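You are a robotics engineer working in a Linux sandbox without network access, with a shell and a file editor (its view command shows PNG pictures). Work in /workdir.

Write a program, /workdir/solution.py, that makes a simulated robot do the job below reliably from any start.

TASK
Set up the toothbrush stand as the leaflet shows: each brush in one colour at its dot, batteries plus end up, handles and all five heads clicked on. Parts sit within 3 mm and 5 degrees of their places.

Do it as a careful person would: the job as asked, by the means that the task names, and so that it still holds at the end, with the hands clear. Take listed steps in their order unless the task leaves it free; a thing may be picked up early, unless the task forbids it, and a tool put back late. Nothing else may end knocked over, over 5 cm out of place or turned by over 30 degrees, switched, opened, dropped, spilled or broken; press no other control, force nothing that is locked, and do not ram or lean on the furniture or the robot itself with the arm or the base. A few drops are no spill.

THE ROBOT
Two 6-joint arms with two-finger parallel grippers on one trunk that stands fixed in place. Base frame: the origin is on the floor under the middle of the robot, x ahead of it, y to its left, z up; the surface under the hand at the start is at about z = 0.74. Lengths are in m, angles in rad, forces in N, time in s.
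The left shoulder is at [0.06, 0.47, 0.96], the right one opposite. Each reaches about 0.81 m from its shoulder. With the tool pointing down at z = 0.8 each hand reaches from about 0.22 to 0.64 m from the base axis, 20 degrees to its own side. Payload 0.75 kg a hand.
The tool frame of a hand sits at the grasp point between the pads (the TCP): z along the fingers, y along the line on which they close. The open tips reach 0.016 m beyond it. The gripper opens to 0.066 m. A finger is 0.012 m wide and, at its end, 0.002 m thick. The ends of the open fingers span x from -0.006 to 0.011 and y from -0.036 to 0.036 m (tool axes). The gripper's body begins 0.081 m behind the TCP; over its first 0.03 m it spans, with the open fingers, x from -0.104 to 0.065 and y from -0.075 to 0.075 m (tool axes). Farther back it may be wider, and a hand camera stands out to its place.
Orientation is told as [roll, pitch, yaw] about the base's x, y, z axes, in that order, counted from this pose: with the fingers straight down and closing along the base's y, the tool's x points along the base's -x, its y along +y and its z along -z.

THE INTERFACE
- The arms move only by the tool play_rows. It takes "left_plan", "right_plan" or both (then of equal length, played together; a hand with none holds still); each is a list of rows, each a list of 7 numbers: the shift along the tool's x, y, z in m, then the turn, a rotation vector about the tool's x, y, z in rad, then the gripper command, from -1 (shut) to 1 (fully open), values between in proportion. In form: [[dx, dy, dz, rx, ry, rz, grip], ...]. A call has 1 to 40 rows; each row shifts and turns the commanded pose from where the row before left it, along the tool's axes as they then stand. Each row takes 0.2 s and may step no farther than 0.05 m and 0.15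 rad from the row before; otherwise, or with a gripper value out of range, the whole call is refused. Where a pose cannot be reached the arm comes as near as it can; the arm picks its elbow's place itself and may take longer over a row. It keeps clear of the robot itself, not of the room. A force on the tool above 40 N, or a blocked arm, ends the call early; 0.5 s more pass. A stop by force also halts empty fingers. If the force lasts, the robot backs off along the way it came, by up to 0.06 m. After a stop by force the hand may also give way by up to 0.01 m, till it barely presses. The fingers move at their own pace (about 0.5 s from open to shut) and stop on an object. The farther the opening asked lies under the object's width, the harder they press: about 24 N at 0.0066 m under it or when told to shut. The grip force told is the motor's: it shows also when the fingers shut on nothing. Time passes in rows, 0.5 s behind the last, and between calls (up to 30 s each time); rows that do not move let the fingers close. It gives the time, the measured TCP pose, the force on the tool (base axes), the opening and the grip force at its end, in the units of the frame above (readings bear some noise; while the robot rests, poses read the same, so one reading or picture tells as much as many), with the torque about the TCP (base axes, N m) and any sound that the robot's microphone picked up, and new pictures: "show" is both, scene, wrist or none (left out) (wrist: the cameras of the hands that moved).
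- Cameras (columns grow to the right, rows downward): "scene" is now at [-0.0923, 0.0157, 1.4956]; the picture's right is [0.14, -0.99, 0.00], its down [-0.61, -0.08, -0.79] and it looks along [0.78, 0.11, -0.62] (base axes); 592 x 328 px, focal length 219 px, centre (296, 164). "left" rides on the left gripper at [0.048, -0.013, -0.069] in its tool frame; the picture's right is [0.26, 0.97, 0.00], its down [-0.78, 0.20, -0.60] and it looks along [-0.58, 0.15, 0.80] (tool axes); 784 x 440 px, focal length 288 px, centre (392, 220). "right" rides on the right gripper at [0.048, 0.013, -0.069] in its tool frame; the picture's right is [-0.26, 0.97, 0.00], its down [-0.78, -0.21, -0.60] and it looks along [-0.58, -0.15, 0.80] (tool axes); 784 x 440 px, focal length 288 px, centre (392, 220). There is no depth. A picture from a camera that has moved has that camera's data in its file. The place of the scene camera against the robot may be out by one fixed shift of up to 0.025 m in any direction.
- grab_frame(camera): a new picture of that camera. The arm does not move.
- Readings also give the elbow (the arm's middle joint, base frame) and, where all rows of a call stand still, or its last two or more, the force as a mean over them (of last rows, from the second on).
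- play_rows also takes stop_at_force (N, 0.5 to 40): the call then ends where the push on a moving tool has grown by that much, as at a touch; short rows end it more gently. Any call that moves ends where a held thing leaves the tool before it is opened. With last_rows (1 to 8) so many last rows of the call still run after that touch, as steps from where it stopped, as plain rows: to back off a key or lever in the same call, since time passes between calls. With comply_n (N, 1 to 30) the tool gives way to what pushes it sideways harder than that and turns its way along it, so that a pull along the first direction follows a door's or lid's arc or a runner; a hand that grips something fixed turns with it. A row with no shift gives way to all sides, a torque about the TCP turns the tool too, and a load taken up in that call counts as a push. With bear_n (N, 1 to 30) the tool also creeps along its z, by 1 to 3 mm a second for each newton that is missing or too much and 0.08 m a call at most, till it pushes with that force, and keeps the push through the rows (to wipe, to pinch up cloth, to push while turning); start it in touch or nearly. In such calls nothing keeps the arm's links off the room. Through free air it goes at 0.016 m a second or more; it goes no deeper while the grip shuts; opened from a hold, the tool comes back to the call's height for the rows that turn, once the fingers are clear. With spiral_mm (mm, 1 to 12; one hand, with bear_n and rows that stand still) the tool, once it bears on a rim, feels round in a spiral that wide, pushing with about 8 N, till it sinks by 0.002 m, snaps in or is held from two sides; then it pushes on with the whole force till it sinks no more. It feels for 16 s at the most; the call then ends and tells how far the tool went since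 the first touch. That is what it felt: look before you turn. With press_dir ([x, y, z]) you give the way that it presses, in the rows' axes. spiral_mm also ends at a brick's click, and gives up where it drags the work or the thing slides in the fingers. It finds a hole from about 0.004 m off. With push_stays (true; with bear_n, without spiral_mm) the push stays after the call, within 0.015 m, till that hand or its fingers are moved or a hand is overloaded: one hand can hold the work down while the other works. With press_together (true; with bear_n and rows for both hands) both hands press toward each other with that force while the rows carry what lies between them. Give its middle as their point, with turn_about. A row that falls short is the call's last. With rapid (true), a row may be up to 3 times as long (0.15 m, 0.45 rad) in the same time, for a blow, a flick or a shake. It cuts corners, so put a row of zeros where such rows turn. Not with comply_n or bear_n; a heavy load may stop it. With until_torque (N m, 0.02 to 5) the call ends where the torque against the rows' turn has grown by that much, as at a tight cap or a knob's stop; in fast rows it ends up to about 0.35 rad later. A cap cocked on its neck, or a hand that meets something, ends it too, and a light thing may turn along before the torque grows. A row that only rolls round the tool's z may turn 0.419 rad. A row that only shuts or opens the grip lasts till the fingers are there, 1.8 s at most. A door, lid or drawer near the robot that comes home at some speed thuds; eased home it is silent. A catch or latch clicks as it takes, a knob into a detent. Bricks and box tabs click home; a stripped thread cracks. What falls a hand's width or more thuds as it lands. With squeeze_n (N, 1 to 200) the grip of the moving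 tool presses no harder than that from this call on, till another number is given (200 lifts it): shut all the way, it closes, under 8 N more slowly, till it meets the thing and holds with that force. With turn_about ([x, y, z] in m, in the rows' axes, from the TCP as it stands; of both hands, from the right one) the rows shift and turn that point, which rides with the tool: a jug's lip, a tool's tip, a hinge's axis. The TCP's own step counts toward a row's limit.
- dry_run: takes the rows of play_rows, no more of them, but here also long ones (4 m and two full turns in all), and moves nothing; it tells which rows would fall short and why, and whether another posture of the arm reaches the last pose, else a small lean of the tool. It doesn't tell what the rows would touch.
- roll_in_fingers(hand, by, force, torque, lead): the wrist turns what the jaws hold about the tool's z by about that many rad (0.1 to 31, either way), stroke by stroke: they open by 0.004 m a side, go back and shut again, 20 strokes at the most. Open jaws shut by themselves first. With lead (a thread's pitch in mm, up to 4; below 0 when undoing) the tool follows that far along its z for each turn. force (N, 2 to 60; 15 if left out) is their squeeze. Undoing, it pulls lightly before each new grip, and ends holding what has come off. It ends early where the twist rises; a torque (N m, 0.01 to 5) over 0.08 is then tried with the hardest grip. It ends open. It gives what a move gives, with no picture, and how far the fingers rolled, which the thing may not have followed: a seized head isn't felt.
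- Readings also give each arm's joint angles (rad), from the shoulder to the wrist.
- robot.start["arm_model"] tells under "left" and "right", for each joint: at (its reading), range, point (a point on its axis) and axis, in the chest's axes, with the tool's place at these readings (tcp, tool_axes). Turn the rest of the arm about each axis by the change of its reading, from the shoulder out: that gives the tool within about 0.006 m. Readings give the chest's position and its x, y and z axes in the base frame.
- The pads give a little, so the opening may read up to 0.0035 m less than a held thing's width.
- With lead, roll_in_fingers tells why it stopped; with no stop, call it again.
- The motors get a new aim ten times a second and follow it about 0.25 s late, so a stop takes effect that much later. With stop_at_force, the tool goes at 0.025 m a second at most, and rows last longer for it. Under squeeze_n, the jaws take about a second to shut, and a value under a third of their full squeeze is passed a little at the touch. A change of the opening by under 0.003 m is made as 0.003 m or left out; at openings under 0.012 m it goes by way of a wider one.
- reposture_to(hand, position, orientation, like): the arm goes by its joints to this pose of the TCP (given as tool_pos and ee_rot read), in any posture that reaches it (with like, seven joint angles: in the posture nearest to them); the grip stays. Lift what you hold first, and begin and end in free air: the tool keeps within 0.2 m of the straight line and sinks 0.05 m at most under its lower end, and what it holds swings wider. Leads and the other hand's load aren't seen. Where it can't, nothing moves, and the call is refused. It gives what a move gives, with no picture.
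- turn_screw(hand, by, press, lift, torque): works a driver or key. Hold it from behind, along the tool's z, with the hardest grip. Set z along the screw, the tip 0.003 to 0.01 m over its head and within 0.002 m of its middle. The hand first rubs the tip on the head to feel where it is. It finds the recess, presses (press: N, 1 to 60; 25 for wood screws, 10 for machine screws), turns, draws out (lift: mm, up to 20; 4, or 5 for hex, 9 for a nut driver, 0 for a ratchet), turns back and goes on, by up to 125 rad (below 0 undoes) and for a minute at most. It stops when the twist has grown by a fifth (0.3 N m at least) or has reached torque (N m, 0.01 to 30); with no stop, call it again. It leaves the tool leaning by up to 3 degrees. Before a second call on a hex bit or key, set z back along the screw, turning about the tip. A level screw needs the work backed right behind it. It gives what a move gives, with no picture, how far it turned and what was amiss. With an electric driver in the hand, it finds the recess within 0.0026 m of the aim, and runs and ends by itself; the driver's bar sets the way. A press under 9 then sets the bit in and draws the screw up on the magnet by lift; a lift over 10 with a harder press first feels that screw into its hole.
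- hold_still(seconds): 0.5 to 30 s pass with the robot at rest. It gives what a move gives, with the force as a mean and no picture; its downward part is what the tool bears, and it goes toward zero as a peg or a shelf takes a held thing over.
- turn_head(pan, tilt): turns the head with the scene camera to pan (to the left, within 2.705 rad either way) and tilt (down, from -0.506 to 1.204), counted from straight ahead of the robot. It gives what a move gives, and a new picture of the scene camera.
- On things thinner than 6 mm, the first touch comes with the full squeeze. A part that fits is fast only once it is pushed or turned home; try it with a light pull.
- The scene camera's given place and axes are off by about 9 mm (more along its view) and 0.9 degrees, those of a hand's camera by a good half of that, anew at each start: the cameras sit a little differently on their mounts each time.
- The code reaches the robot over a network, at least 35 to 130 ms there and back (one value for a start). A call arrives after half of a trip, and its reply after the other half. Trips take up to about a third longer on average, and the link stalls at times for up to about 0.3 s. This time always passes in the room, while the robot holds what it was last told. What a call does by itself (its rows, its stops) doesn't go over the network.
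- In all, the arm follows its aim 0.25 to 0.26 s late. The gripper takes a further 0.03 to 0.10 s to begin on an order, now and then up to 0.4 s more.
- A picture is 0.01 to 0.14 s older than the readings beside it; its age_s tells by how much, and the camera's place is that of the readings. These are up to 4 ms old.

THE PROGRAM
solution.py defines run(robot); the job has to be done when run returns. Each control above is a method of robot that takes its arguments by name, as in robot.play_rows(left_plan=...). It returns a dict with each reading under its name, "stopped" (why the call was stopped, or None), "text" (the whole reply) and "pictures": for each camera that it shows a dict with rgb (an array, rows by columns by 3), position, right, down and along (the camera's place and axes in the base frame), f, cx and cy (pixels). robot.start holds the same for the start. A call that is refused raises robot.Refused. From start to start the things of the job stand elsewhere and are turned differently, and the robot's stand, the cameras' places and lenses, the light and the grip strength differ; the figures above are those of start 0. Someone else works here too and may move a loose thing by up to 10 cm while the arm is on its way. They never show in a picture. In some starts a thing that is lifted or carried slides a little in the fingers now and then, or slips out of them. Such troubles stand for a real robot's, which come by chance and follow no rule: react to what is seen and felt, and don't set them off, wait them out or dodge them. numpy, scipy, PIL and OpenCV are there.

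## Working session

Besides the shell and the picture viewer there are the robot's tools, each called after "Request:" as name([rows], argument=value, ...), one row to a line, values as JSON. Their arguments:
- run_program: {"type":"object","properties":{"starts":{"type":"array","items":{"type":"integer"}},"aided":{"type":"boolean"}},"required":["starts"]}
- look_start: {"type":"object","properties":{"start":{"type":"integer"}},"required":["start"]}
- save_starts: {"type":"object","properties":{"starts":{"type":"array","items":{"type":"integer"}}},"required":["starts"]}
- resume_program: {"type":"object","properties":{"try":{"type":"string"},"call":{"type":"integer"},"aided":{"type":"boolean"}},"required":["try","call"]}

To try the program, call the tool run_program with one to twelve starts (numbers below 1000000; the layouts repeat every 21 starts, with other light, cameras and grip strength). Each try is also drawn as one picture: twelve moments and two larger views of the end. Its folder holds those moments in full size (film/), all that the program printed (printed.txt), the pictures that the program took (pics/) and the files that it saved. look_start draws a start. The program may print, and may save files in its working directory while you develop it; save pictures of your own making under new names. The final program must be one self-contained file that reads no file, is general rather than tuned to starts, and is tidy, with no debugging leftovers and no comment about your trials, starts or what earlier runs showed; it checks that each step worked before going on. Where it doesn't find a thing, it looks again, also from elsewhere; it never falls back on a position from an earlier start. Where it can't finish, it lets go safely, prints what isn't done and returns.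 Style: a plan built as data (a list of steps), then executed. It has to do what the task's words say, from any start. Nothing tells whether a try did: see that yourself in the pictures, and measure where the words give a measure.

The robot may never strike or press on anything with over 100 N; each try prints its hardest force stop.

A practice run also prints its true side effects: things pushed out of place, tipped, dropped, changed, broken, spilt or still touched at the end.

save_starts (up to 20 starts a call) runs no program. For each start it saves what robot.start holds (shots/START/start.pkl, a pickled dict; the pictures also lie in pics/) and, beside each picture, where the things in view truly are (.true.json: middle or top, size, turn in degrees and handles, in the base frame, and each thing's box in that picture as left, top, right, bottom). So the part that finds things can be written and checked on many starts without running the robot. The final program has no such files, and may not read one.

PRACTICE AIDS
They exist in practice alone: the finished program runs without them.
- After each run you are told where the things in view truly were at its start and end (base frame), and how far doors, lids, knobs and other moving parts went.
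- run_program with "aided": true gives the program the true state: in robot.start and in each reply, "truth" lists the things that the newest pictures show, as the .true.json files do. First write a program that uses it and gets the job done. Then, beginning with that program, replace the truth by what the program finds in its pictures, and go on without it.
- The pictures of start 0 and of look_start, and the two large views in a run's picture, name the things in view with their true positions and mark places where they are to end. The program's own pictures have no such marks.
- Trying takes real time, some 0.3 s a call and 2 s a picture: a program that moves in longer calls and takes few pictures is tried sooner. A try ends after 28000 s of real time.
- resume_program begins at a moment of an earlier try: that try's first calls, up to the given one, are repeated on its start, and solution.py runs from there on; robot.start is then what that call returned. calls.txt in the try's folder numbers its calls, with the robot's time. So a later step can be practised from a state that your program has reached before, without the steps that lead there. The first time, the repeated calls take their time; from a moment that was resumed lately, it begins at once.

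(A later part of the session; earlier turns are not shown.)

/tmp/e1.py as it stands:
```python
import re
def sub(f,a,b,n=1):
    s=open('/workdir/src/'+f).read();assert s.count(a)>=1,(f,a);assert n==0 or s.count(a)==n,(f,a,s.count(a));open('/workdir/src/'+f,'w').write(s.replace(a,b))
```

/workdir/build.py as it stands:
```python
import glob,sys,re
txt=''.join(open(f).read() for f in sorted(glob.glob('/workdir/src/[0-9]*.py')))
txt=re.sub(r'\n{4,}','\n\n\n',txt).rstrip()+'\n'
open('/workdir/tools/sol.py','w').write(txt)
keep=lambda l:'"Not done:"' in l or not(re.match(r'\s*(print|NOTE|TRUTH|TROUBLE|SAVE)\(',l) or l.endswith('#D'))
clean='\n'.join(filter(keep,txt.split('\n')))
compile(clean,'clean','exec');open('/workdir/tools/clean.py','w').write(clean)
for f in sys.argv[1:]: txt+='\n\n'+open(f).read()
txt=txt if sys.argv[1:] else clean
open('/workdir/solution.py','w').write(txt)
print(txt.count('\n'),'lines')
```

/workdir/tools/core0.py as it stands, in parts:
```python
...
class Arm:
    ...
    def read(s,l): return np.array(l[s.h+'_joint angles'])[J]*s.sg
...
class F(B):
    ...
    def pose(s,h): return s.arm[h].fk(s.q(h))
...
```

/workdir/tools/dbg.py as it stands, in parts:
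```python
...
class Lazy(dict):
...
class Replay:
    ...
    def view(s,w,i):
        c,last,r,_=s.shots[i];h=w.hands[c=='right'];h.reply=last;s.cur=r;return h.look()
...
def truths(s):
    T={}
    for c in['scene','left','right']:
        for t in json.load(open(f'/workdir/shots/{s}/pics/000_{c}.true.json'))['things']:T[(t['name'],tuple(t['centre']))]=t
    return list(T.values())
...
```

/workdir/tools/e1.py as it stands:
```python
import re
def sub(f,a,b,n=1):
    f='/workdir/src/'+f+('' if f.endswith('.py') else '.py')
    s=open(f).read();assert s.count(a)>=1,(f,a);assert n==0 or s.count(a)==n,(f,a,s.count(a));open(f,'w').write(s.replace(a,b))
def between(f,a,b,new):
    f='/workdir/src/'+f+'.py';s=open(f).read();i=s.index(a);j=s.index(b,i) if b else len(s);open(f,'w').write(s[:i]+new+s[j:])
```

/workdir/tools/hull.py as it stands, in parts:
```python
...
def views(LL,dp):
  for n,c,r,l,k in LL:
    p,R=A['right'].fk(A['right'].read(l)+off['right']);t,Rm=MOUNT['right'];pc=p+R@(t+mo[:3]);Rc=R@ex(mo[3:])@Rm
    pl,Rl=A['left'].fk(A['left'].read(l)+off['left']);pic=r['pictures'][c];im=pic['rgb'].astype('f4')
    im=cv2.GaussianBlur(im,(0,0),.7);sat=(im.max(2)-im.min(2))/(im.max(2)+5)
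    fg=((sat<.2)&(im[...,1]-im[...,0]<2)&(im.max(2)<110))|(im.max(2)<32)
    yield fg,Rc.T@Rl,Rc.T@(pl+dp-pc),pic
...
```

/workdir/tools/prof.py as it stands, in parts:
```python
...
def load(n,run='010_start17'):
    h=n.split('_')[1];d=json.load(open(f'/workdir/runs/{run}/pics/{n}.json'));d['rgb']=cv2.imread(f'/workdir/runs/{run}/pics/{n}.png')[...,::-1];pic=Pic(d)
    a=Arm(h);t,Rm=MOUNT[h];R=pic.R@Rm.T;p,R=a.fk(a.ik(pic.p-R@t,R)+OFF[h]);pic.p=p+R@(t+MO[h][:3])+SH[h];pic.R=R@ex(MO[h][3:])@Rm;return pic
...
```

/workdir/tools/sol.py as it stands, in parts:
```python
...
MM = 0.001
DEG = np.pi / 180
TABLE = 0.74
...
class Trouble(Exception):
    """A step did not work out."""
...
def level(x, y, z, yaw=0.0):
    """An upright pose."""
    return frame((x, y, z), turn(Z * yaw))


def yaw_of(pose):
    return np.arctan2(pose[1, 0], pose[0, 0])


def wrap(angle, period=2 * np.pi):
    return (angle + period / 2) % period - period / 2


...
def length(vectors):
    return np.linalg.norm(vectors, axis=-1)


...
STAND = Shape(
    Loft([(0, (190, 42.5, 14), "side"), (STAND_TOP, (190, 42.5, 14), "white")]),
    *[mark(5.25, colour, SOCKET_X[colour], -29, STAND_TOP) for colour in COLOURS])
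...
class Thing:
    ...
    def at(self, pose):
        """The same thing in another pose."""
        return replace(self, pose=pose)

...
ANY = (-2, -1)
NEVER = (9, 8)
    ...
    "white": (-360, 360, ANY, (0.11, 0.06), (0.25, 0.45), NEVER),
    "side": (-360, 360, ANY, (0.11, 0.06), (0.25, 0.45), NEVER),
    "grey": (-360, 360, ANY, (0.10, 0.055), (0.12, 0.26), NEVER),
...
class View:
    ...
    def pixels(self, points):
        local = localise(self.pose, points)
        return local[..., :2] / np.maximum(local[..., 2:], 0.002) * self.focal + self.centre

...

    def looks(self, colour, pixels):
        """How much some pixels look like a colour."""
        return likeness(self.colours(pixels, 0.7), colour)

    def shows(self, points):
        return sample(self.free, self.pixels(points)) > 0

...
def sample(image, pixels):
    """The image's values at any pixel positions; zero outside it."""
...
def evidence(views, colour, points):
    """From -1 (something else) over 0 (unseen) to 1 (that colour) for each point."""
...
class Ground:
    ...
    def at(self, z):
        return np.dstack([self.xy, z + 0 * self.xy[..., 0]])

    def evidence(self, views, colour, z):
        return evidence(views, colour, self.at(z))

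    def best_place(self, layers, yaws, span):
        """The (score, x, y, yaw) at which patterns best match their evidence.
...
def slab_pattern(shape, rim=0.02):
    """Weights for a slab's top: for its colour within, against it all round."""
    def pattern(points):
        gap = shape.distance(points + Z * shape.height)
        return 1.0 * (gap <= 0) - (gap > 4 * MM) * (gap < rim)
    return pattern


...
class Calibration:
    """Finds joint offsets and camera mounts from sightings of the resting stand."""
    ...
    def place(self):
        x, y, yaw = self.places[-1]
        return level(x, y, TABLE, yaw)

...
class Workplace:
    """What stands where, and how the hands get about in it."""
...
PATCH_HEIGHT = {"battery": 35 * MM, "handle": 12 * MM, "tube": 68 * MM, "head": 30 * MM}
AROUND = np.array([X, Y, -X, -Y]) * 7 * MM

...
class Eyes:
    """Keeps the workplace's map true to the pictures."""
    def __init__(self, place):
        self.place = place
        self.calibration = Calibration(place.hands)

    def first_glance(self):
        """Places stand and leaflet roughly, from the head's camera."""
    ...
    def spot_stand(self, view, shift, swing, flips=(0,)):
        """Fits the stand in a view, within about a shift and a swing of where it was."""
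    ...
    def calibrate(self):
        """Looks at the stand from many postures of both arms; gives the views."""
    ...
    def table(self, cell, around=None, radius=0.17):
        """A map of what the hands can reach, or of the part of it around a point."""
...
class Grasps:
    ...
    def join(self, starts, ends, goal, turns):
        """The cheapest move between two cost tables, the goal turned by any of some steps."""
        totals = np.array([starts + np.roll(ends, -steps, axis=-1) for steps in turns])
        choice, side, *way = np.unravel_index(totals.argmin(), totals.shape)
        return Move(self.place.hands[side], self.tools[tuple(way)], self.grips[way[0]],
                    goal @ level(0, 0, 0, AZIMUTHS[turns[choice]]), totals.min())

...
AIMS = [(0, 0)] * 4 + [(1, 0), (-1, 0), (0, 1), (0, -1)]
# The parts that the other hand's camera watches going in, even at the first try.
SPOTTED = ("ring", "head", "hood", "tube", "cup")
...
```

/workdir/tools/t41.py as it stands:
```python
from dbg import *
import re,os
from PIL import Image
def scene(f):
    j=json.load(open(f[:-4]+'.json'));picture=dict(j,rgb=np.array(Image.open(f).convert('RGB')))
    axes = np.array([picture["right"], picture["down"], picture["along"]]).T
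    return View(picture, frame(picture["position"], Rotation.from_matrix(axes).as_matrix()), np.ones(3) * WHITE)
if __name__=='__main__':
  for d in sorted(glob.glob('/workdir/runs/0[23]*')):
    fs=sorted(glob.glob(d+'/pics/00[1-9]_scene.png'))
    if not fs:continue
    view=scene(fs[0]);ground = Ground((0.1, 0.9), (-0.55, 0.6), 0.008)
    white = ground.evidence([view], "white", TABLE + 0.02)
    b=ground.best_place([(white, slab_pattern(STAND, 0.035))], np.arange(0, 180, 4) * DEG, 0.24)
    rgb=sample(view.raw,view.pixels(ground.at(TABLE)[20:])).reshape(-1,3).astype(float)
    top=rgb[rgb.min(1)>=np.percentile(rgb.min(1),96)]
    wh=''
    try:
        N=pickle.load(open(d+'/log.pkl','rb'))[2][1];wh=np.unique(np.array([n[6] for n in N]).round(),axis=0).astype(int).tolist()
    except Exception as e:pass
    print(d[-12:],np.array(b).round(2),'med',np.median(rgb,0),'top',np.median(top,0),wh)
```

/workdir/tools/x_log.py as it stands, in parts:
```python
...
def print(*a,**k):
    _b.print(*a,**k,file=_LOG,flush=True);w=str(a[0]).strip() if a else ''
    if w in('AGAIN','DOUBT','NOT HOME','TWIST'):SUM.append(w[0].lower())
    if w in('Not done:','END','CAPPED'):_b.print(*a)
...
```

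```bash
cd /workdir && cat > tools/t42.py <<'E'
import re,glob,sys,collections
kinds=sys.argv[1].split(',')
for f in sorted(glob.glob('/workdir/runs/03[012]*/trace.txt')):
    L=open(f).read().split('\n');kind=None
    for i,l in enumerate(L):
        if l.startswith('STEP'):kind=l.split()[1]
        if kind in kinds and re.match(r'\s+\d+N:',l):
            seq=re.findall(r'(\d+)N:(-?[\d.]+)\((-?\d+)\)',l)
            j=next((k for k in range(i,min(i+12,len(L))) if L[k].startswith(' miss') or 'AGAIN' in L[k]),None)
            if j is None or not L[j].startswith(' miss'):continue
            m=[float(x) for x in re.findall(r'-?\d+\.?\d*',L[j])]
            print(f[-14:-10],kind[:4],' '.join(f'{h}({c})' for a,h,c in seq),'| z',m[2],'tilt',round((m[3]**2+m[4]**2)**.5,1),L[j+1][:8] if 'NOT' in L[j+1] else '')
E
python tools/t42.py tube | cut -c1-150; python tools/t42.py cup,hood,ring,battery,case | grep -A1 "NOT" | cut -c1-150
```

```text
rt66 tube -0.2(1) -1.0(10) | z 1.49 tilt 3.6 
rt67 tube 1.4(2) 0.9(8) | z -1.33 tilt 3.4 
rt70 tube -0.2(1) -2.6(8) -3.0(10) | z 1.91 tilt 4.1 
rt72 tube 1.9(2) -0.6(7) -1.2(8) | z 1.77 tilt 3.6 
rt75 tube 2.6(0) -0.1(3) -0.9(7) | z 0.8 tilt 4.4 
rt80 tube 6.6(-0) 3.4(-0) -2.0(2) -3.8(8) -3.9(10) | z 5.54 tilt 0.3 
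rt63 tube 4.2(1) 4.2(6) 4.1(10) 4.0(12) 3.8(14) 3.7(16) | z -4.46 tilt 2.7 NOT HOME
rt63 tube 4.5(0) 4.4(0) 4.5(2) 4.4(13) 4.2(16) 1.3(16) -0.1(10) -0.1(11) | z 0.69 tilt 4.1 
rt64 tube 3.4(2) 3.3(4) 2.8(6) 2.5(9) 2.2(12) 2.0(15) 2.0(11) | z -4.27 tilt 4.4 NOT HOME
rt64 tube 4.7(-0) 4.6(2) 4.7(4) 4.3(12) 3.8(15) 3.5(20) | z -5.95 tilt 3.0 NOT HOME
rt64 tube 6.7(-2) 6.5(-1) 6.4(2) 6.1(11) 5.6(14) 5.3(17) 4.4(20) -0.8(21) -2.7(8) -2.8(10) | z 1.91 tilt 11.7 
rt64 tube 3.4(3) 2.5(3) -0.8(5) -1.9(9) -2.1(8) | z 0.94 tilt 6.4 
rt64 tube 1.4(2) -0.3(9) -0.3(9) | z 0.97 tilt 7.4 
rt64 tube 5.7(1) 3.6(2) 1.9(1) -0.4(7) -0.6(8) | z -0.89 tilt 1.5 
rt68 tube 1.8(2) -1.7(7) -2.1(10) | z 1.58 tilt 4.5 
rt69 tube 0.6(-0) -1.3(9) -1.9(10) | z -1.4 tilt 0.9 
rt71 tube 3.6(-2) -0.7(1) -1.8(8) -2.1(11) | z 2.15 tilt 0.7 
rt73 tube 3.2(1) 2.8(5) 2.3(6) 1.7(8) 1.6(9) | z -3.95 tilt 5.0 NOT HOME
rt73 tube 4.1(1) 4.0(7) 3.5(8) 3.2(12) 3.2(15) 2.9(18) | z -6.22 tilt 3.3 NOT HOME
rt73 tube 6.2(1) 6.1(6) 5.9(8) 5.5(10) 5.0(14) 4.9(18) 3.4(20) 1.5(19) 1.4(9) | z -5.05 tilt 3.9 NOT HOME
rt73 tube 8.7(2) 4.4(2) 1.3(2) -1.3(6) -1.6(10) | z -0.58 tilt 8.7 
rt73 tube 7.3(4) 3.2(1) 1.3(2) 0.1(7) -0.3(9) | z -0.48 tilt 2.6 
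rt74 tube 2.8(0) 1.2(1) -1.8(6) -1.8(10) | z -0.31 tilt 0.4 
rt76 tube 6.4(-3) 6.7(-2) 5.8(-0) 3.6(-2) -2.2(6) -2.4(14) | z 2.06 tilt 0.4 
rt77 tube 2.7(-0) 0.1(3) -0.5(11) | z -0.12 tilt 0.2 
rt78 tube 7.3(-2) 5.4(-2) 0.3(2) -1.8(7) -2.1(10) | z 1.39 tilt 4.2 
rt83 tube 3.7(0) 0.4(1) -2.0(10) -2.2(14) | z 1.39 tilt 2.1 
rt86 tube 4.8(1) 0.6(1) -0.8(10) -0.9(14) | z -0.7 tilt 0.9 
t100 tube 5.3(-2) 3.8(1) 0.1(1) -0.9(8) | z 0.67 tilt 2.3 
t102 tube 3.3(1) 0.4(2) -2.7(9) -3.1(13) | z 0.71 tilt 2.0 
t102 tube 2.5(0) 0.2(2) -1.9(10) -1.9(19) | z 1.9 tilt 0.2 
t103 tube 0.8(1) -1.4(11) -1.6(12) | z 1.19 tilt 1.2 
t108 tube 5.4(2) 5.6(2) 1.7(2) 1.8(8) | z -2.52 tilt 4.1 NOT HOME
t108 tube 2.7(-2) 2.7(0) 2.8(1) 2.7(11) 2.1(14) 1.8(19) 1.7(11) | z -2.55 tilt 3.6 NOT HOME
t108 tube 3.3(2) 3.3(6) 3.2(9) 3.0(12) 2.3(14) 2.1(17) 1.6(20) 1.4(9) | z -2.76 tilt 2.9 NOT HOME
t108 tube 6.0(2) 5.4(2) 1.3(2) -0.4(9) -0.9(9) | z -1.61 tilt 4.9 
t108 tube 9.0(9) 5.4(-3) -0.1(3) -1.2(8) -1.4(10) | z 0.35 tilt 1.1 
t110 tube 4.0(1) -0.7(4) -1.3(8) | z 0.98 tilt 2.9 
t114 tube 4.0(0) -0.3(2) -5.9(9) | z 4.81 tilt 0.4 
t118 tube 3.5(2) -0.4(-0) -1.4(10) | z -0.27 tilt 0.5 
t120 tube 0.5(-2) 0.5(13) | z -0.48 tilt 1.6 
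t121 tube 2.8(1) 0.6(1) -1.5(7) -1.8(9) | z 1.66 tilt 3.2 
t123 tube 4.8(-1) 2.5(1) 0.8(0) -0.5(14) -0.5(17) | z 0.22 tilt 0.3 
t124 tube 0.5(1) -1.6(11) -1.8(14) | z -0.01 tilt 1.0 
rt68 ring 3.0(-1) 2.4(0) 0.2(8) 0.1(8) | z -4.42 tilt 1.1 NOT HOME
rt68 ring 6.8(1) 2.5(0) 0.1(10) 0.0(10) | z -8.09 tilt 0.7 NOT HOME
rt68 ring -0.3(4) | z -0.11 tilt 0.9 
```

```bash
cd /workdir && python - <<'E'
exec(open('/workdir/tools/e1.py').read())
# white balance from the picture itself
sub('40_vision','''    "side": (''','''    "bright": (-360, 360, ANY, (0.11, 0.06), (0.5, 0.7), NEVER),
    "side": (''')
sub('40_vision','''    def looks(self, colour, pixels):''','''    def whiten(self, points):
        """Takes the brightest of some points for white."""
        rgb = sample(self.raw, self.pixels(points[self.shows(points)]))
        if len(rgb):
            brightest = rgb[rgb.min(1) >= np.percentile(rgb.min(1), 96)]
            self.white = np.median(brightest, axis=0).astype(np.float32)

    def looks(self, colour, pixels):''')
E
sed -n '/def first_glance/,/def find_leaflet/p;/def calibrate/,/def views_of/p' src/65_eyes.py; sed -n '/def get_bearings/,/def attempt/p' src/90_job.py; sed -n '/def drive_home/,/def square_up/p' src/80_work.py; cat tools/t18.py; ls shots
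```

```text
    def first_glance(self):
        """Places stand and leaflet roughly, from the head's camera."""
        place = self.place
        picture = place.robot.turn_head(pan=0.0, tilt=0.8)["pictures"]["scene"]
        axes = np.array([picture["right"], picture["down"], picture["along"]]).T
        view = View(picture, frame(picture["position"], Rotation.from_matrix(axes).as_matrix()),
                    np.ones(3) * WHITE)
        ground = Ground((0.1, 0.9), (-0.55, 0.6), 0.008)
        white = ground.evidence([view], "white", TABLE + 0.02)
        _, x, y, yaw = ground.best_place([(white, slab_pattern(STAND, 0.035))],
                                         np.arange(0, 180, 4) * DEG, 0.24)
        place.stand.pose = level(x, y, TABLE, yaw)
        self.find_leaflet([view])

    def find_leaflet(self, views):
    def calibrate(self):
        """Looks at the stand from many postures of both arms; gives the views."""
        place, calibration, views = self.place, self.calibration, []
        for hand in place.hands:
            tools = place.viewpoints(hand, place.stand.middle, (0.23, 0.28, 0.33))
            tools = list(calibration.telling(hand, tools, place.stand.middle, 10))
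            while tools:
                nearest = np.abs(hand.arm.joints(np.array(tools)) - hand.joints).max(1).argmin()
                views.append(place.look_from(hand, tools.pop(nearest)))
                found = self.spot_stand(views[-1], 0.05, 12 * DEG, (0, np.pi))
                if found:
                    if not calibration.places:
                        calibration.new_place(found.pose)
                    calibration.add(views[-1], found)
                    self.balance(views[-1], found.pose)
                    place.stand.pose = calibration.place
            calibration.note_fingers(hand, [view for view in views if view.hand is hand])
        if len(calibration.sightings) < 6:
            raise Trouble("the stand was not found")
        for reach in (14, 7, 4):
            calibration.solve()
            place.stand.pose, calibration.sightings = calibration.place, []
            views = [view.hand.view(view.picture, view.reading, view.opening) for view in views]
            for view in views:
                found = fit(place.stand, [view], doubt(reach / 2, reach / 12), reach)
                if found.match > 0.6:
                    calibration.note(view, found)
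        calibration.solve()
        place.stand.pose = calibration.place
        return [view.hand.view(view.picture, view.reading, view.opening) for view in views]

    def views_of(self, thing, views, count=3):
    def get_bearings(self):
        """Calibrates the arms and maps the table."""
        place = self.place
        for hand in place.hands:
            place.park(hand, directly=True)
        self.eyes.first_glance()
        self.eyes.survey(self.eyes.calibrate(), place.fixtures + place.parts)
        print([p.name for p in place.parts if p.pose is None or not p.upright])
        return True

    def attempt(self, name, action, *arguments):
    def drive_home(self, hand, home, step):
        """Pushes the part all the way into its seat; gives its home and whether it got there."""
        for strongest in (8, 12, 20):
            if step.clicks:
                self.press(hand, home, -5 * MM, 2, 32)
            elif self.press(hand, home, 2 * MM, 0, strongest):
                self.press(hand, home, -4 * MM, 4, 4)
            print()
            hand.relax()
            home = self.aim(hand, 2)
            miss = misplacement(hand, home)
            if length(miss[:2]) > 3 * MM or length(miss[3:5]) > 6 * DEG:
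                break
            if "snap" in hand.sounds if step.clicks else miss[2] > -2 * MM:
                return home, True
            print("NOT HOME")
            if -miss[2] > max(0.7 * step.entry * MM, 8 * MM):
                break
        return home, "snap" in hand.sounds and step.clicks

    def square_up(self, hand, home):
from dbg import *
import sys
for s in map(int,sys.argv[1:]):
    w=world(s);t0=time.time();job=Job(Stub(s));job.place=job.eyes.place=w
    job.eyes.table_top=np.array([[.2,-.7],[.9,-.7],[.9,.8],[.2,.8]],np.float32)
    for p in w.parts:
        if p.pose is None:
            b=w.peg_board if p.kind=='ring' else None
            if b:p.pose=b.pose@RING_POSTS[COLOURS[::-1].index(p.colour)]
    w.leaflet.pose=level(.78,w.stand.pose[1,3]*.5,TABLE,-np.pi/2)
    d=Slider(w).plan(.3);out=[f"{s} yaw {yaw_of(w.stand.pose)/DEG:.0f} drag{len(d.strokes)} to {d.end/[1,1,DEG]} swept {[t.name for t in d.swept]} {time.time()-t0:.0f}s"]
    def carry_out(part,move):part.pose=move.goal;out.append('aside '+part.name+' '+describe(move))
    job.carry_out=carry_out
    try:
        for p in d.swept:carry_out(p,job.way_aside(p,[w.stand.at(q) for _,P in d.strokes for q in P]))
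    except Trouble as t:out.append(str(t))
    w.stand.pose=levels(d.end);line=[]
    for st,fin in zip(PLAN,finished(w.stand)):
        P=[p for p in w.parts if p.kind==st.kind and not p.seated and (p.colour not in COLOURS or p.colour==st.socket) and p.pose is not None]
        if not P:line.append(st.kind+':unknown');continue
        try:
            while True:
                part,m=job.choose(P,fin.pose)
                if part in P:break
                carry_out(part,m[0])
        except Trouble as t:line.append(st.kind+' FAIL '+str(t));part=P[0];m=[]
        if len(m)>1 or (m and m[0].cost>2.5):line.append(f"{st.kind}/{st.socket}:"+'+'.join(describe(x) for x in m))
        part.pose,part.carrier=fin.pose,w.stand
    print(*out,'\n    ',*line,f'{time.time()-t0:.0f}s',flush=True)
0
1
10
11
12
13
14
15
16
17
18
19
2
3
4
5
6
7
8
9
```

```bash
cd /workdir && python - <<'E'
exec(open('/workdir/tools/e1.py').read())
sub('65_eyes','''        place = self.place
        picture = place.robot.turn_head(pan=0.0, tilt=0.8)["pictures"]["scene"]
''','''        place, (pan, tilt) = self.place, next(self.glances)
        picture = place.robot.turn_head(pan=pan, tilt=tilt)["pictures"]["scene"]
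''')
sub('65_eyes','''        white = ground.evidence([view], "white", TABLE + 0.02)
        _, x, y, yaw = ground.best_place([(white, slab_pattern(STAND, 0.035))],''','''        view.whiten(ground.at(TABLE))
        white = ground.evidence([view], "bright", TABLE + 0.02)
        _, x, y, yaw = ground.best_place([(white, slab_pattern(STAND, 0.035))],''')
sub('65_eyes','''        self.calibration = Calibration(place.hands)
''','''        self.calibration = Calibration(place.hands)
        self.glances = itertools.cycle(GLANCES)
''')
sub('65_eyes','''AROUND = np.array''','''# Pan and tilt of the head, for one try after another.
GLANCES = [(0.0, 0.8), (0.25, 0.7), (-0.25, 0.9)]
AROUND = np.array''')
sub('65_eyes','''                found = self.spot_stand(views[-1], 0.05, 12 * DEG, (0, np.pi))
''','''                if all(sighting[0] is not hand for sighting in calibration.sightings):
                    views[-1].whiten(self.table(0.008).at(TABLE)[self.table(0.008, place.stand.middle, 0.25).open])
                found = self.spot_stand(views[-1], 0.05, 12 * DEG, (0, np.pi))
''')
sub('65_eyes','''                    views[-1].whiten(self.table(0.008).at(TABLE)[self.table(0.008, place.stand.middle, 0.25).open])
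''','''                    ground = self.table(0.008, place.stand.middle, 0.25)
                    views[-1].whiten(ground.at(TABLE)[ground.open])
''')
sub('65_eyes','''        if len(calibration.sightings) < 6:
            raise Trouble("the stand was not found")
''','''        if len(calibration.sightings) < 6:
            wide = (self.spot_stand(view, 0.3, 90 * DEG, (0, np.pi)) for view in views)
            found = next(filter(None, wide), None)
            place.stand.pose = found and level(*found.pose[:2, 3], TABLE, yaw_of(found.pose))
            raise Trouble("the stand was not found")
''')
sub('90_job','''        self.eyes.first_glance()
''','''        if place.stand.pose is None:
            self.eyes.first_glance()
''')
sub('80_work','''            if "snap" in hand.sounds if step.clicks else miss[2] > -2 * MM:
''','''            if "snap" in hand.sounds if step.clicks else -miss[2] < HOME.get(step.kind, 2) * MM:
''')
sub('80_work','''# The parts that the other hand's camera watches''','''# How high a part may seem to be (mm) when it is home, where its height hardly shows.
HOME = {"tube": 5}
# The parts that the other hand's camera watches''')
E
python build.py tools/x_log.py; cd tools; cat > t43.py <<'E'
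from dbg import *
from t41 import scene
import re
rng=np.random.default_rng(0);bad=0;S=[]
for d in sorted(glob.glob('/workdir/runs/0[23]*')):
    fs=sorted(glob.glob(d+'/pics/00[1-9]_scene.png'))
    if not fs or '026_' in d:continue
    j=json.load(open(fs[0][:-4]+'.json'));raw=cv2.imread(fs[0])[...,::-1]
    n=int(d.split('start')[1])%21
    if n==20:continue
    st=[t for t in truths(n) if 'stand' in t['name']][0];out=[]
    for k in range(6):
        g=np.ones(3) if k==0 else rng.uniform(.87,1.13,3)*rng.uniform(.75,1.3)
        pic=dict(j,rgb=np.clip(raw*g,0,255).astype('u1'))
        class R(Stub):
            def turn_head(s,**k):return {'pictures':{'scene':pic}}
        w=Workplace(R(n));e=Eyes(w);e.first_glance()
        err=length(w.stand.pose[:2,3]-st['centre'][:2]);dy=wrap(yaw_of(w.stand.pose)/DEG-st['yaw'],180)
        if k==0:L0=w.leaflet.pose.copy()
        dl=length(w.leaflet.pose[:2,3]-L0[:2,3])
        S.append((err,abs(dy),dl))
        if err>.045 or abs(dy)>8 or dl>.04:out.append((g.round(2),round(err,3),round(dy),round(dl,3)))
    print(d[-12:],L0[:2,3],round(yaw_of(L0)/DEG),out) if out or '032' in d else 0
print(np.percentile(S,[50,95,100],axis=0)*[1e3,1,1e3],len(S))
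E
time python t43.py
```

```text
2857 lines
/021_start29 [0.78 0.18] -99 [(array([1.26, 1.18, 1.19]), np.float64(0.041), -1, np.float64(0.043)), (array([1.12, 1.4 , 1.44]), np.float64(0.033), -1, np.float64(0.697))]
s/028_start7 [0.9  0.09] -90 [(array([1., 1., 1.]), np.float64(0.052), 1, np.float64(0.0)), (array([0.97, 1.17, 1.17]), np.float64(0.052), 1, np.float64(0.0)), (array([1.1 , 0.95, 1.  ]), np.float64(0.052), 1, np.float64(0.0)), (array([0.81, 0.94, 0.93]), np.float64(0.052), 1, np.float64(0.0)), (array([0.94, 0.97, 0.83]), np.float64(0.052), 1, np.float64(0.0)), (array([0.93, 0.97, 0.85]), np.float64(0.052), 1, np.float64(0.0))]
/029_start42 [ 0.81 -0.  ] -90 [(array([1., 1., 1.]), np.float64(0.066), 1, np.float64(0.0)), (array([0.97, 0.91, 0.89]), np.float64(0.066), 1, np.float64(0.0)), (array([0.76, 0.75, 0.87]), np.float64(0.066), 1, np.float64(0.0)), (array([1.09, 0.87, 0.96]), np.float64(0.066), 1, np.float64(0.04)), (array([1.07, 1.22, 1.19]), np.float64(0.066), 1, np.float64(0.0)), (array([0.88, 0.95, 0.99]), np.float64(0.066), 1, np.float64(0.0))]
/030_start65 [0.8  0.21] -102 [(array([1., 1., 1.]), np.float64(0.049), -1, np.float64(0.0)), (array([0.84, 0.88, 0.94]), np.float64(0.049), -1, np.float64(0.0)), (array([0.86, 0.94, 0.99]), np.float64(0.049), -1, np.float64(0.0))]
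/031_start73 [ 0.75 -0.  ] -90 [(array([1.03, 1.26, 1.29]), np.float64(0.019), 0, np.float64(0.101))]
/031_start86 [0.78 0.15] -102 [(array([1.12, 0.99, 1.05]), np.float64(0.029), -1, np.float64(0.041)), (array([1.17, 1.09, 1.12]), np.float64(0.029), -1, np.float64(0.041))]
032_start100 [0.74 0.08] -84 []
032_start102 [ 0.71 -0.04] -93 []
032_start103 [0.77 0.16] -87 []
032_start108 [ 0.75 -0.09] -87 []
032_start110 [0.8  0.06] -93 []
032_start114 [0.76 0.32] -93 []
032_start117 [0.75 0.08] -93 []
032_start118 [0.81 0.23] -96 [(array([1., 1., 1.]), np.float64(0.05), 0, np.float64(0.0)), (array([0.74, 0.84, 0.74]), np.float64(0.05), 0, np.float64(0.0)), (array([1.17, 1.01, 0.96]), np.float64(0.05), 0, np.float64(0.018)), (array([0.88, 0.86, 1.05]), np.float64(0.05), 0, np.float64(0.0)), (array([0.87, 0.85, 0.73]), np.float64(0.05), 0, np.float64(0.0)), (array([1.1 , 1.21, 1.16]), np.float64(0.05), 0, np.float64(0.0))]
032_start120 [0.77 0.07] -90 []
032_start121 [0.74 0.09] -84 []
032_start123 [ 0.75 -0.05] -93 [(array([1., 1., 1.]), np.float64(0.052), 2, np.float64(0.0)), (array([1.07, 1.13, 0.98]), np.float64(0.052), 2, np.float64(0.0)), (array([1.42, 1.35, 1.18]), np.float64(0.052), 2, np.float64(0.008)), (array([1.03, 1.02, 1.  ]), np.float64(0.052), 2, np.float64(0.0)), (array([1.22, 1.01, 1.04]), np.float64(0.052), 2, np.float64(0.018))]
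032_start124 [0.76 0.18] -87 []
[[ 19.42   1.     0.  ]
 [ 50.25   2.    24.  ]
 [ 66.01   4.   697.06]] 360
real	0m48.322s
user	0m46.616s
sys	0m1.202s
```

```bash
cd /workdir/tools; cat > t44.py <<'E'
from dbg import *
import dbg,sys
g=np.array(eval(sys.argv[1]))
Lazy.__missing__=lambda s,k:np.clip(cv2.imread(s.f)[...,::-1]*g,0,255).astype('u1') if k=='rgb' else {}[k]
for run in sys.argv[2:]:
    r=Replay(run);t0=time.time();n=[0]
    w=Workplace(r);e=Eyes(w);e.first_glance();it=iter(range(999))
    w.look_from=lambda h,t:r.view(w,next(it));e.calibration.telling=lambda h,tools,p,c:tools[:sum(s[0]==h.side for s in r.shots[:20])]
    sp=e.spot_stand;log=[]
    def spot(v,*a):
        f=sp(v,*a);log.append('+' if f else '-');return f
    e.spot_stand=spot
    try:e.calibrate()
    except Trouble as t:log.append(str(t))
    print(run,g,''.join(log),len(e.calibration.sightings),None if w.stand.pose is None else (w.stand.pose[:2,3].round(3).tolist(),round(yaw_of(w.stand.pose)/DEG,1)),[h.white.round() for h in w.hands],round(time.time()-t0),flush=True)
E
nproc; (for g in "[1,1,1]" "[.87,1.03,1.13]" "[1.12,1,.87]" "[.8,.8,.8]"; do OMP_NUM_THREADS=1 python t44.py "$g" 032_start117 032_start124 032_start100 032_start103 031_start64 2>&1 | grep -v "^ " > /tmp/o$RANDOM.txt & done; wait); cat /tmp/o[0-9]*.txt; rm /tmp/o[0-9]*.txt
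```

```text
2
1 yaw 166 drag1 to [  0.4    0.01 196.92] swept [] 72s 
     case/green:L-15@97w26=2.8 hood/hood:R24@80w56=1.5+R40@107w40=0.9 tube/tube:R24@110w28=0.7+L32@-83w28=1.5 105s
7 yaw 179 drag2 to [  0.39   0.03 205.63] swept [] 113s 
     hood/hood:R40@110w56=3.5+R32@116w40=0.9 tube/tube:R32@-10w28=1.4+L32@-94w28=0.9 150s
9 yaw -146 drag1 to [   0.37    0.07 -149.73] swept [] 78s 
     tube/tube:R16@-0w8=0.0+L16@-150w8=0.1 98s
16 yaw 180 drag1 to [  0.39  -0.03 170.1 ] swept [] 57s 
     hood/hood:R48@110w56=3.4+L48@-100w40=0.9 tube/tube:R32@90w28=2.7 74s
17 yaw 15 drag1 to [ 0.39  0.01 16.26] swept [] 46s 
     hood/hood:R48@70w56=3.7+L40@-74w40=0.9 66s
10 yaw 132 drag2 to [  0.39  -0.08 153.04] swept [] 63s 
     hood/hood:R32@63w40=2.7 86s
12 yaw 176 drag1 to [  0.4  -0.1 173.1] swept [] 62s 
     tube/tube:R40@-0w8=0.7+R40@93w28=1.1 cup/cup:R56@-47w56=2.6 86s
3 yaw -147 drag1 to [   0.36   -0.05 -141.51] swept [] 66s aside pink handle L16@-0w24=0.0 
     case/pink:L48@8w26=3.8 battery/green:L48@-92w14=2.5 tube/tube:R16@-0w8=0.0+L32@-112w28=1.0 85s
2 yaw -91 drag0 to [  0.53   0.24 -91.  ] swept [] 61s 
     case:unknown ring/blue:R0@70w22=2.0+L0@79w22=2.0 head/green:L40@-61w8=3.4 head/hood:R16@-0w12=0.0+L16@49w12=0.2 head/hood:R16@-0w12=0.0+L24@-1w12=0.7 tube/tube:L32@-171w28=2.7 86s
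0 yaw -89 drag0 to [  0.58  -0.06 -89.  ] swept [] 22s 
     case/green:L16@-0w26=0.0+R24@41w26=0.9 battery/green:L56@-39w14=3.2 handle/green:L24@40w24=0.1+R24@41w24=0.1 tube/tube:R32@180w8=0.5+L32@-89w8=0.3 37s
4 yaw -174 drag1 to [   0.39    0.1  -163.82] swept [] 72s 
     tube/tube:R16@-0w8=0.0+L0@-164w8=0.8 99s
5 yaw -176 drag2 to [   0.39   -0.01 -163.33] swept [] 66s 
     tube/tube:R24@110w28=0.7+L40@-83w28=1.4 85s
6 yaw 168 drag1 to [  0.39  -0.05 166.69] swept [] 67s 
     tube/tube:R16@180w8=0.2+R40@87w28=1.1 92s
8 yaw -3 drag1 to [ 0.43  0.07 -5.37] swept [] 49s 
     head/hood:R16@-0w12=0.0+L16@-105w12=1.0 80s
11 yaw -128 drag0 to [   0.41   -0.01 -128.  ] swept [] 7s 
     battery/green:L32@2w14=3.4 tube/tube:R32@-0w8=0.4+L16@-128w8=0.0 28s
14 yaw -93 drag0 to [  0.53   0.04 -93.  ] swept [] 7s 
     ring/blue:R0@140w22=2.0+L8@-33w22=2.1 head/blue:R16@10w12=0.0+L16@-53w12=0.2 41s
15 yaw 119 drag0 to [  0.41   0.13 119.  ] swept [] 63s 
     head/green:R40@69w10=3.3 head/hood:R16@-0w12=0.0+L16@-91w12=0.0 head/hood:R16@-0w12=0.0+L24@-151w12=0.7 hood/hood:R16@90w40=0.0+L24@29w40=1.0 tube/tube:R24@90w28=0.8+R24@59w28=0.7 99s
18 yaw 38 drag1 to [ 0.37 -0.02 26.84] swept [] 60s 
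     head/hood:R48@97w12=2.6 79s
19 yaw -89 drag0 to [  0.48   0.11 -89.  ] swept [] 49s 
     ring/blue:R0@70w22=2.0+L0@-149w22=2.0 ring/pink:R56@41w22=3.2 head/blue:R16@150w12=0.0+L16@-39w12=0.2 83s
032_start117 [0.87 1.03 1.13] -+-------------+-------------------+the stand was not found 2 ([0.488, -0.037], np.float64(178.3)) [array([195., 195., 195.]), array([202., 230., 238.])] 118
032_start124 [0.87 1.03 1.13] ++++++-+-+++++++++++ 20 ([0.489, 0.106], np.float64(-89.4)) [array([211., 248., 255.]), array([176., 241., 268.])] 33
032_start100 [0.87 1.03 1.13] ++++++++++++++++++++ 20 ([0.503, -0.037], np.float64(179.8)) [array([237., 271., 255.]), array([234., 266., 254.])] 26
032_start103 [0.87 1.03 1.13] +--+++++++++++++++++ 20 ([0.489, 0.106], np.float64(-89.4)) [array([198., 228., 221.]), array([173., 200., 202.])] 13
031_start64 [0.87 1.03 1.13] +----+-+++++++++++++ 20 ([0.462, 0.071], np.float64(166.1)) [array([183., 238., 261.]), array([195., 244., 262.])] 14
032_start117 [1 1 1] -+---+-+-------+---------+the stand was not found 4 ([0.506, -0.034], np.float64(178.5)) [array([236., 241., 239.]), array([218., 225., 222.])] 56
032_start124 [1 1 1] ++++++-+-+++++++++++ 20 ([0.489, 0.106], np.float64(-89.4)) [array([244., 242., 227.]), array([203., 235., 239.])] 29
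032_start100 [1 1 1] ++++++++++++-+++++++ 20 ([0.503, -0.037], np.float64(179.8)) [array([299., 290., 251.]), array([280., 270., 239.])] 29
032_start103 [1 1 1] +--+++++++++++++++++ 20 ([0.489, 0.106], np.float64(-89.4)) [array([228., 222., 197.]), array([199., 195., 179.])] 31
031_start64 [1 1 1] --++++-+++++++++++++ 20 ([0.462, 0.07], np.float64(166.1)) [array([209., 230., 232.]), array([225., 236., 232.])] 30
032_start117 [0.8 0.8 0.8] -+---+-+-------+---------+the stand was not found 4 ([0.505, -0.034], np.float64(178.5)) [array([194., 196., 195.]), array([194., 198., 196.])] 54
032_start124 [0.8 0.8 0.8] ++++++-+-+++++++++++ 20 ([0.489, 0.106], np.float64(-89.4)) [array([194., 192., 182.]), array([162., 187., 191.])] 31
032_start100 [0.8 0.8 0.8] ++++++++++++++++++++ 20 ([0.503, -0.037], np.float64(179.8)) [array([204., 204., 200.]), array([205., 202., 191.])] 33
032_start103 [0.8 0.8 0.8] +--+++++++++++++++++ 20 ([0.489, 0.106], np.float64(-89.4)) [array([182., 177., 157.]), array([159., 155., 143.])] 26
031_start64 [0.8 0.8 0.8] --++++-+++++++++++++ 20 ([0.462, 0.07], np.float64(166.1)) [array([168., 184., 186.]), array([180., 188., 186.])] 27
032_start117 [1.12 1.   0.87] -+---+-+-------+--------+the stand was not found 4 ([0.499, -0.043], np.float64(178.2)) [array([254., 243., 209.]), array([229., 224., 204.])] 48
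032_start124 [1.12 1.   0.87] ++++++-+-+++++++++++ 20 ([0.489, 0.106], np.float64(-89.4)) [array([273., 243., 197.]), array([227., 235., 208.])] 32
032_start100 [1.12 1.   0.87] ++++++++++-+-+++++++ 20 ([0.503, -0.037], np.float64(179.8)) [array([330., 289., 217.]), array([310., 273., 208.])] 31
032_start103 [1.12 1.   0.87] +--+++++++++++++++++ 20 ([0.489, 0.106], np.float64(-89.4)) [array([257., 224., 171.]), array([222., 194., 156.])] 30
031_start64 [1.12 1.   0.87] --++++-+++++++++++++ 20 ([0.462, 0.07], np.float64(166.1)) [array([234., 230., 202.]), array([251., 236., 202.])] 30
```

```bash
cd /workdir && ls && ls runs | tail -30 && cat build.py
```

```text
build.py
pics
runs
shots
solution.py
src
src_029
src_030
src_031
start0
tools
view
030_start66
030_start67
030_start70
030_start72
030_start75
030_start80
031_start63
031_start64
031_start68
031_start69
031_start71
031_start73
031_start74
031_start76
031_start77
031_start78
031_start83
031_start86
032_start100
032_start102
032_start103
032_start108
032_start110
032_start114
032_start117
032_start118
032_start120
032_start121
032_start123
032_start124
import glob,sys,re
txt=''.join(open(f).read() for f in sorted(glob.glob('/workdir/src/[0-9]*.py')))
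txt=re.sub(r'\n{4,}','\n\n\n',txt).rstrip()+'\n'
open('/workdir/tools/sol.py','w').write(txt)
keep=lambda l:'"Not done:"' in l or not(re.match(r'\s*(print|NOTE|TRUTH|TROUBLE|SAVE)\(',l) or l.endswith('#D'))
clean='\n'.join(filter(keep,txt.split('\n')))
compile(clean,'clean','exec');open('/workdir/tools/clean.py','w').write(clean)
for f in sys.argv[1:]: txt+='\n\n'+open(f).read()
txt=txt if sys.argv[1:] else clean
open('/workdir/solution.py','w').write(txt)
print(txt.count('\n'),'lines')
```

```bash
cd /workdir && cp -r src src_033 && python build.py && awk 'length>100' solution.py | head; grep -n "print(\|open(\|#D\|NOTE\|TRUTH\|TROUBLE\|SAVE\|truth" solution.py; python -m pyflakes solution.py 2>&1 | head; python -c "import solution; print('ok')"; wc solution.py
```

```text
2759 lines
2759:        print("Not done:", line)
python3.13: No module named pyflakes
ok
  2759  15260 131079 solution.py
```

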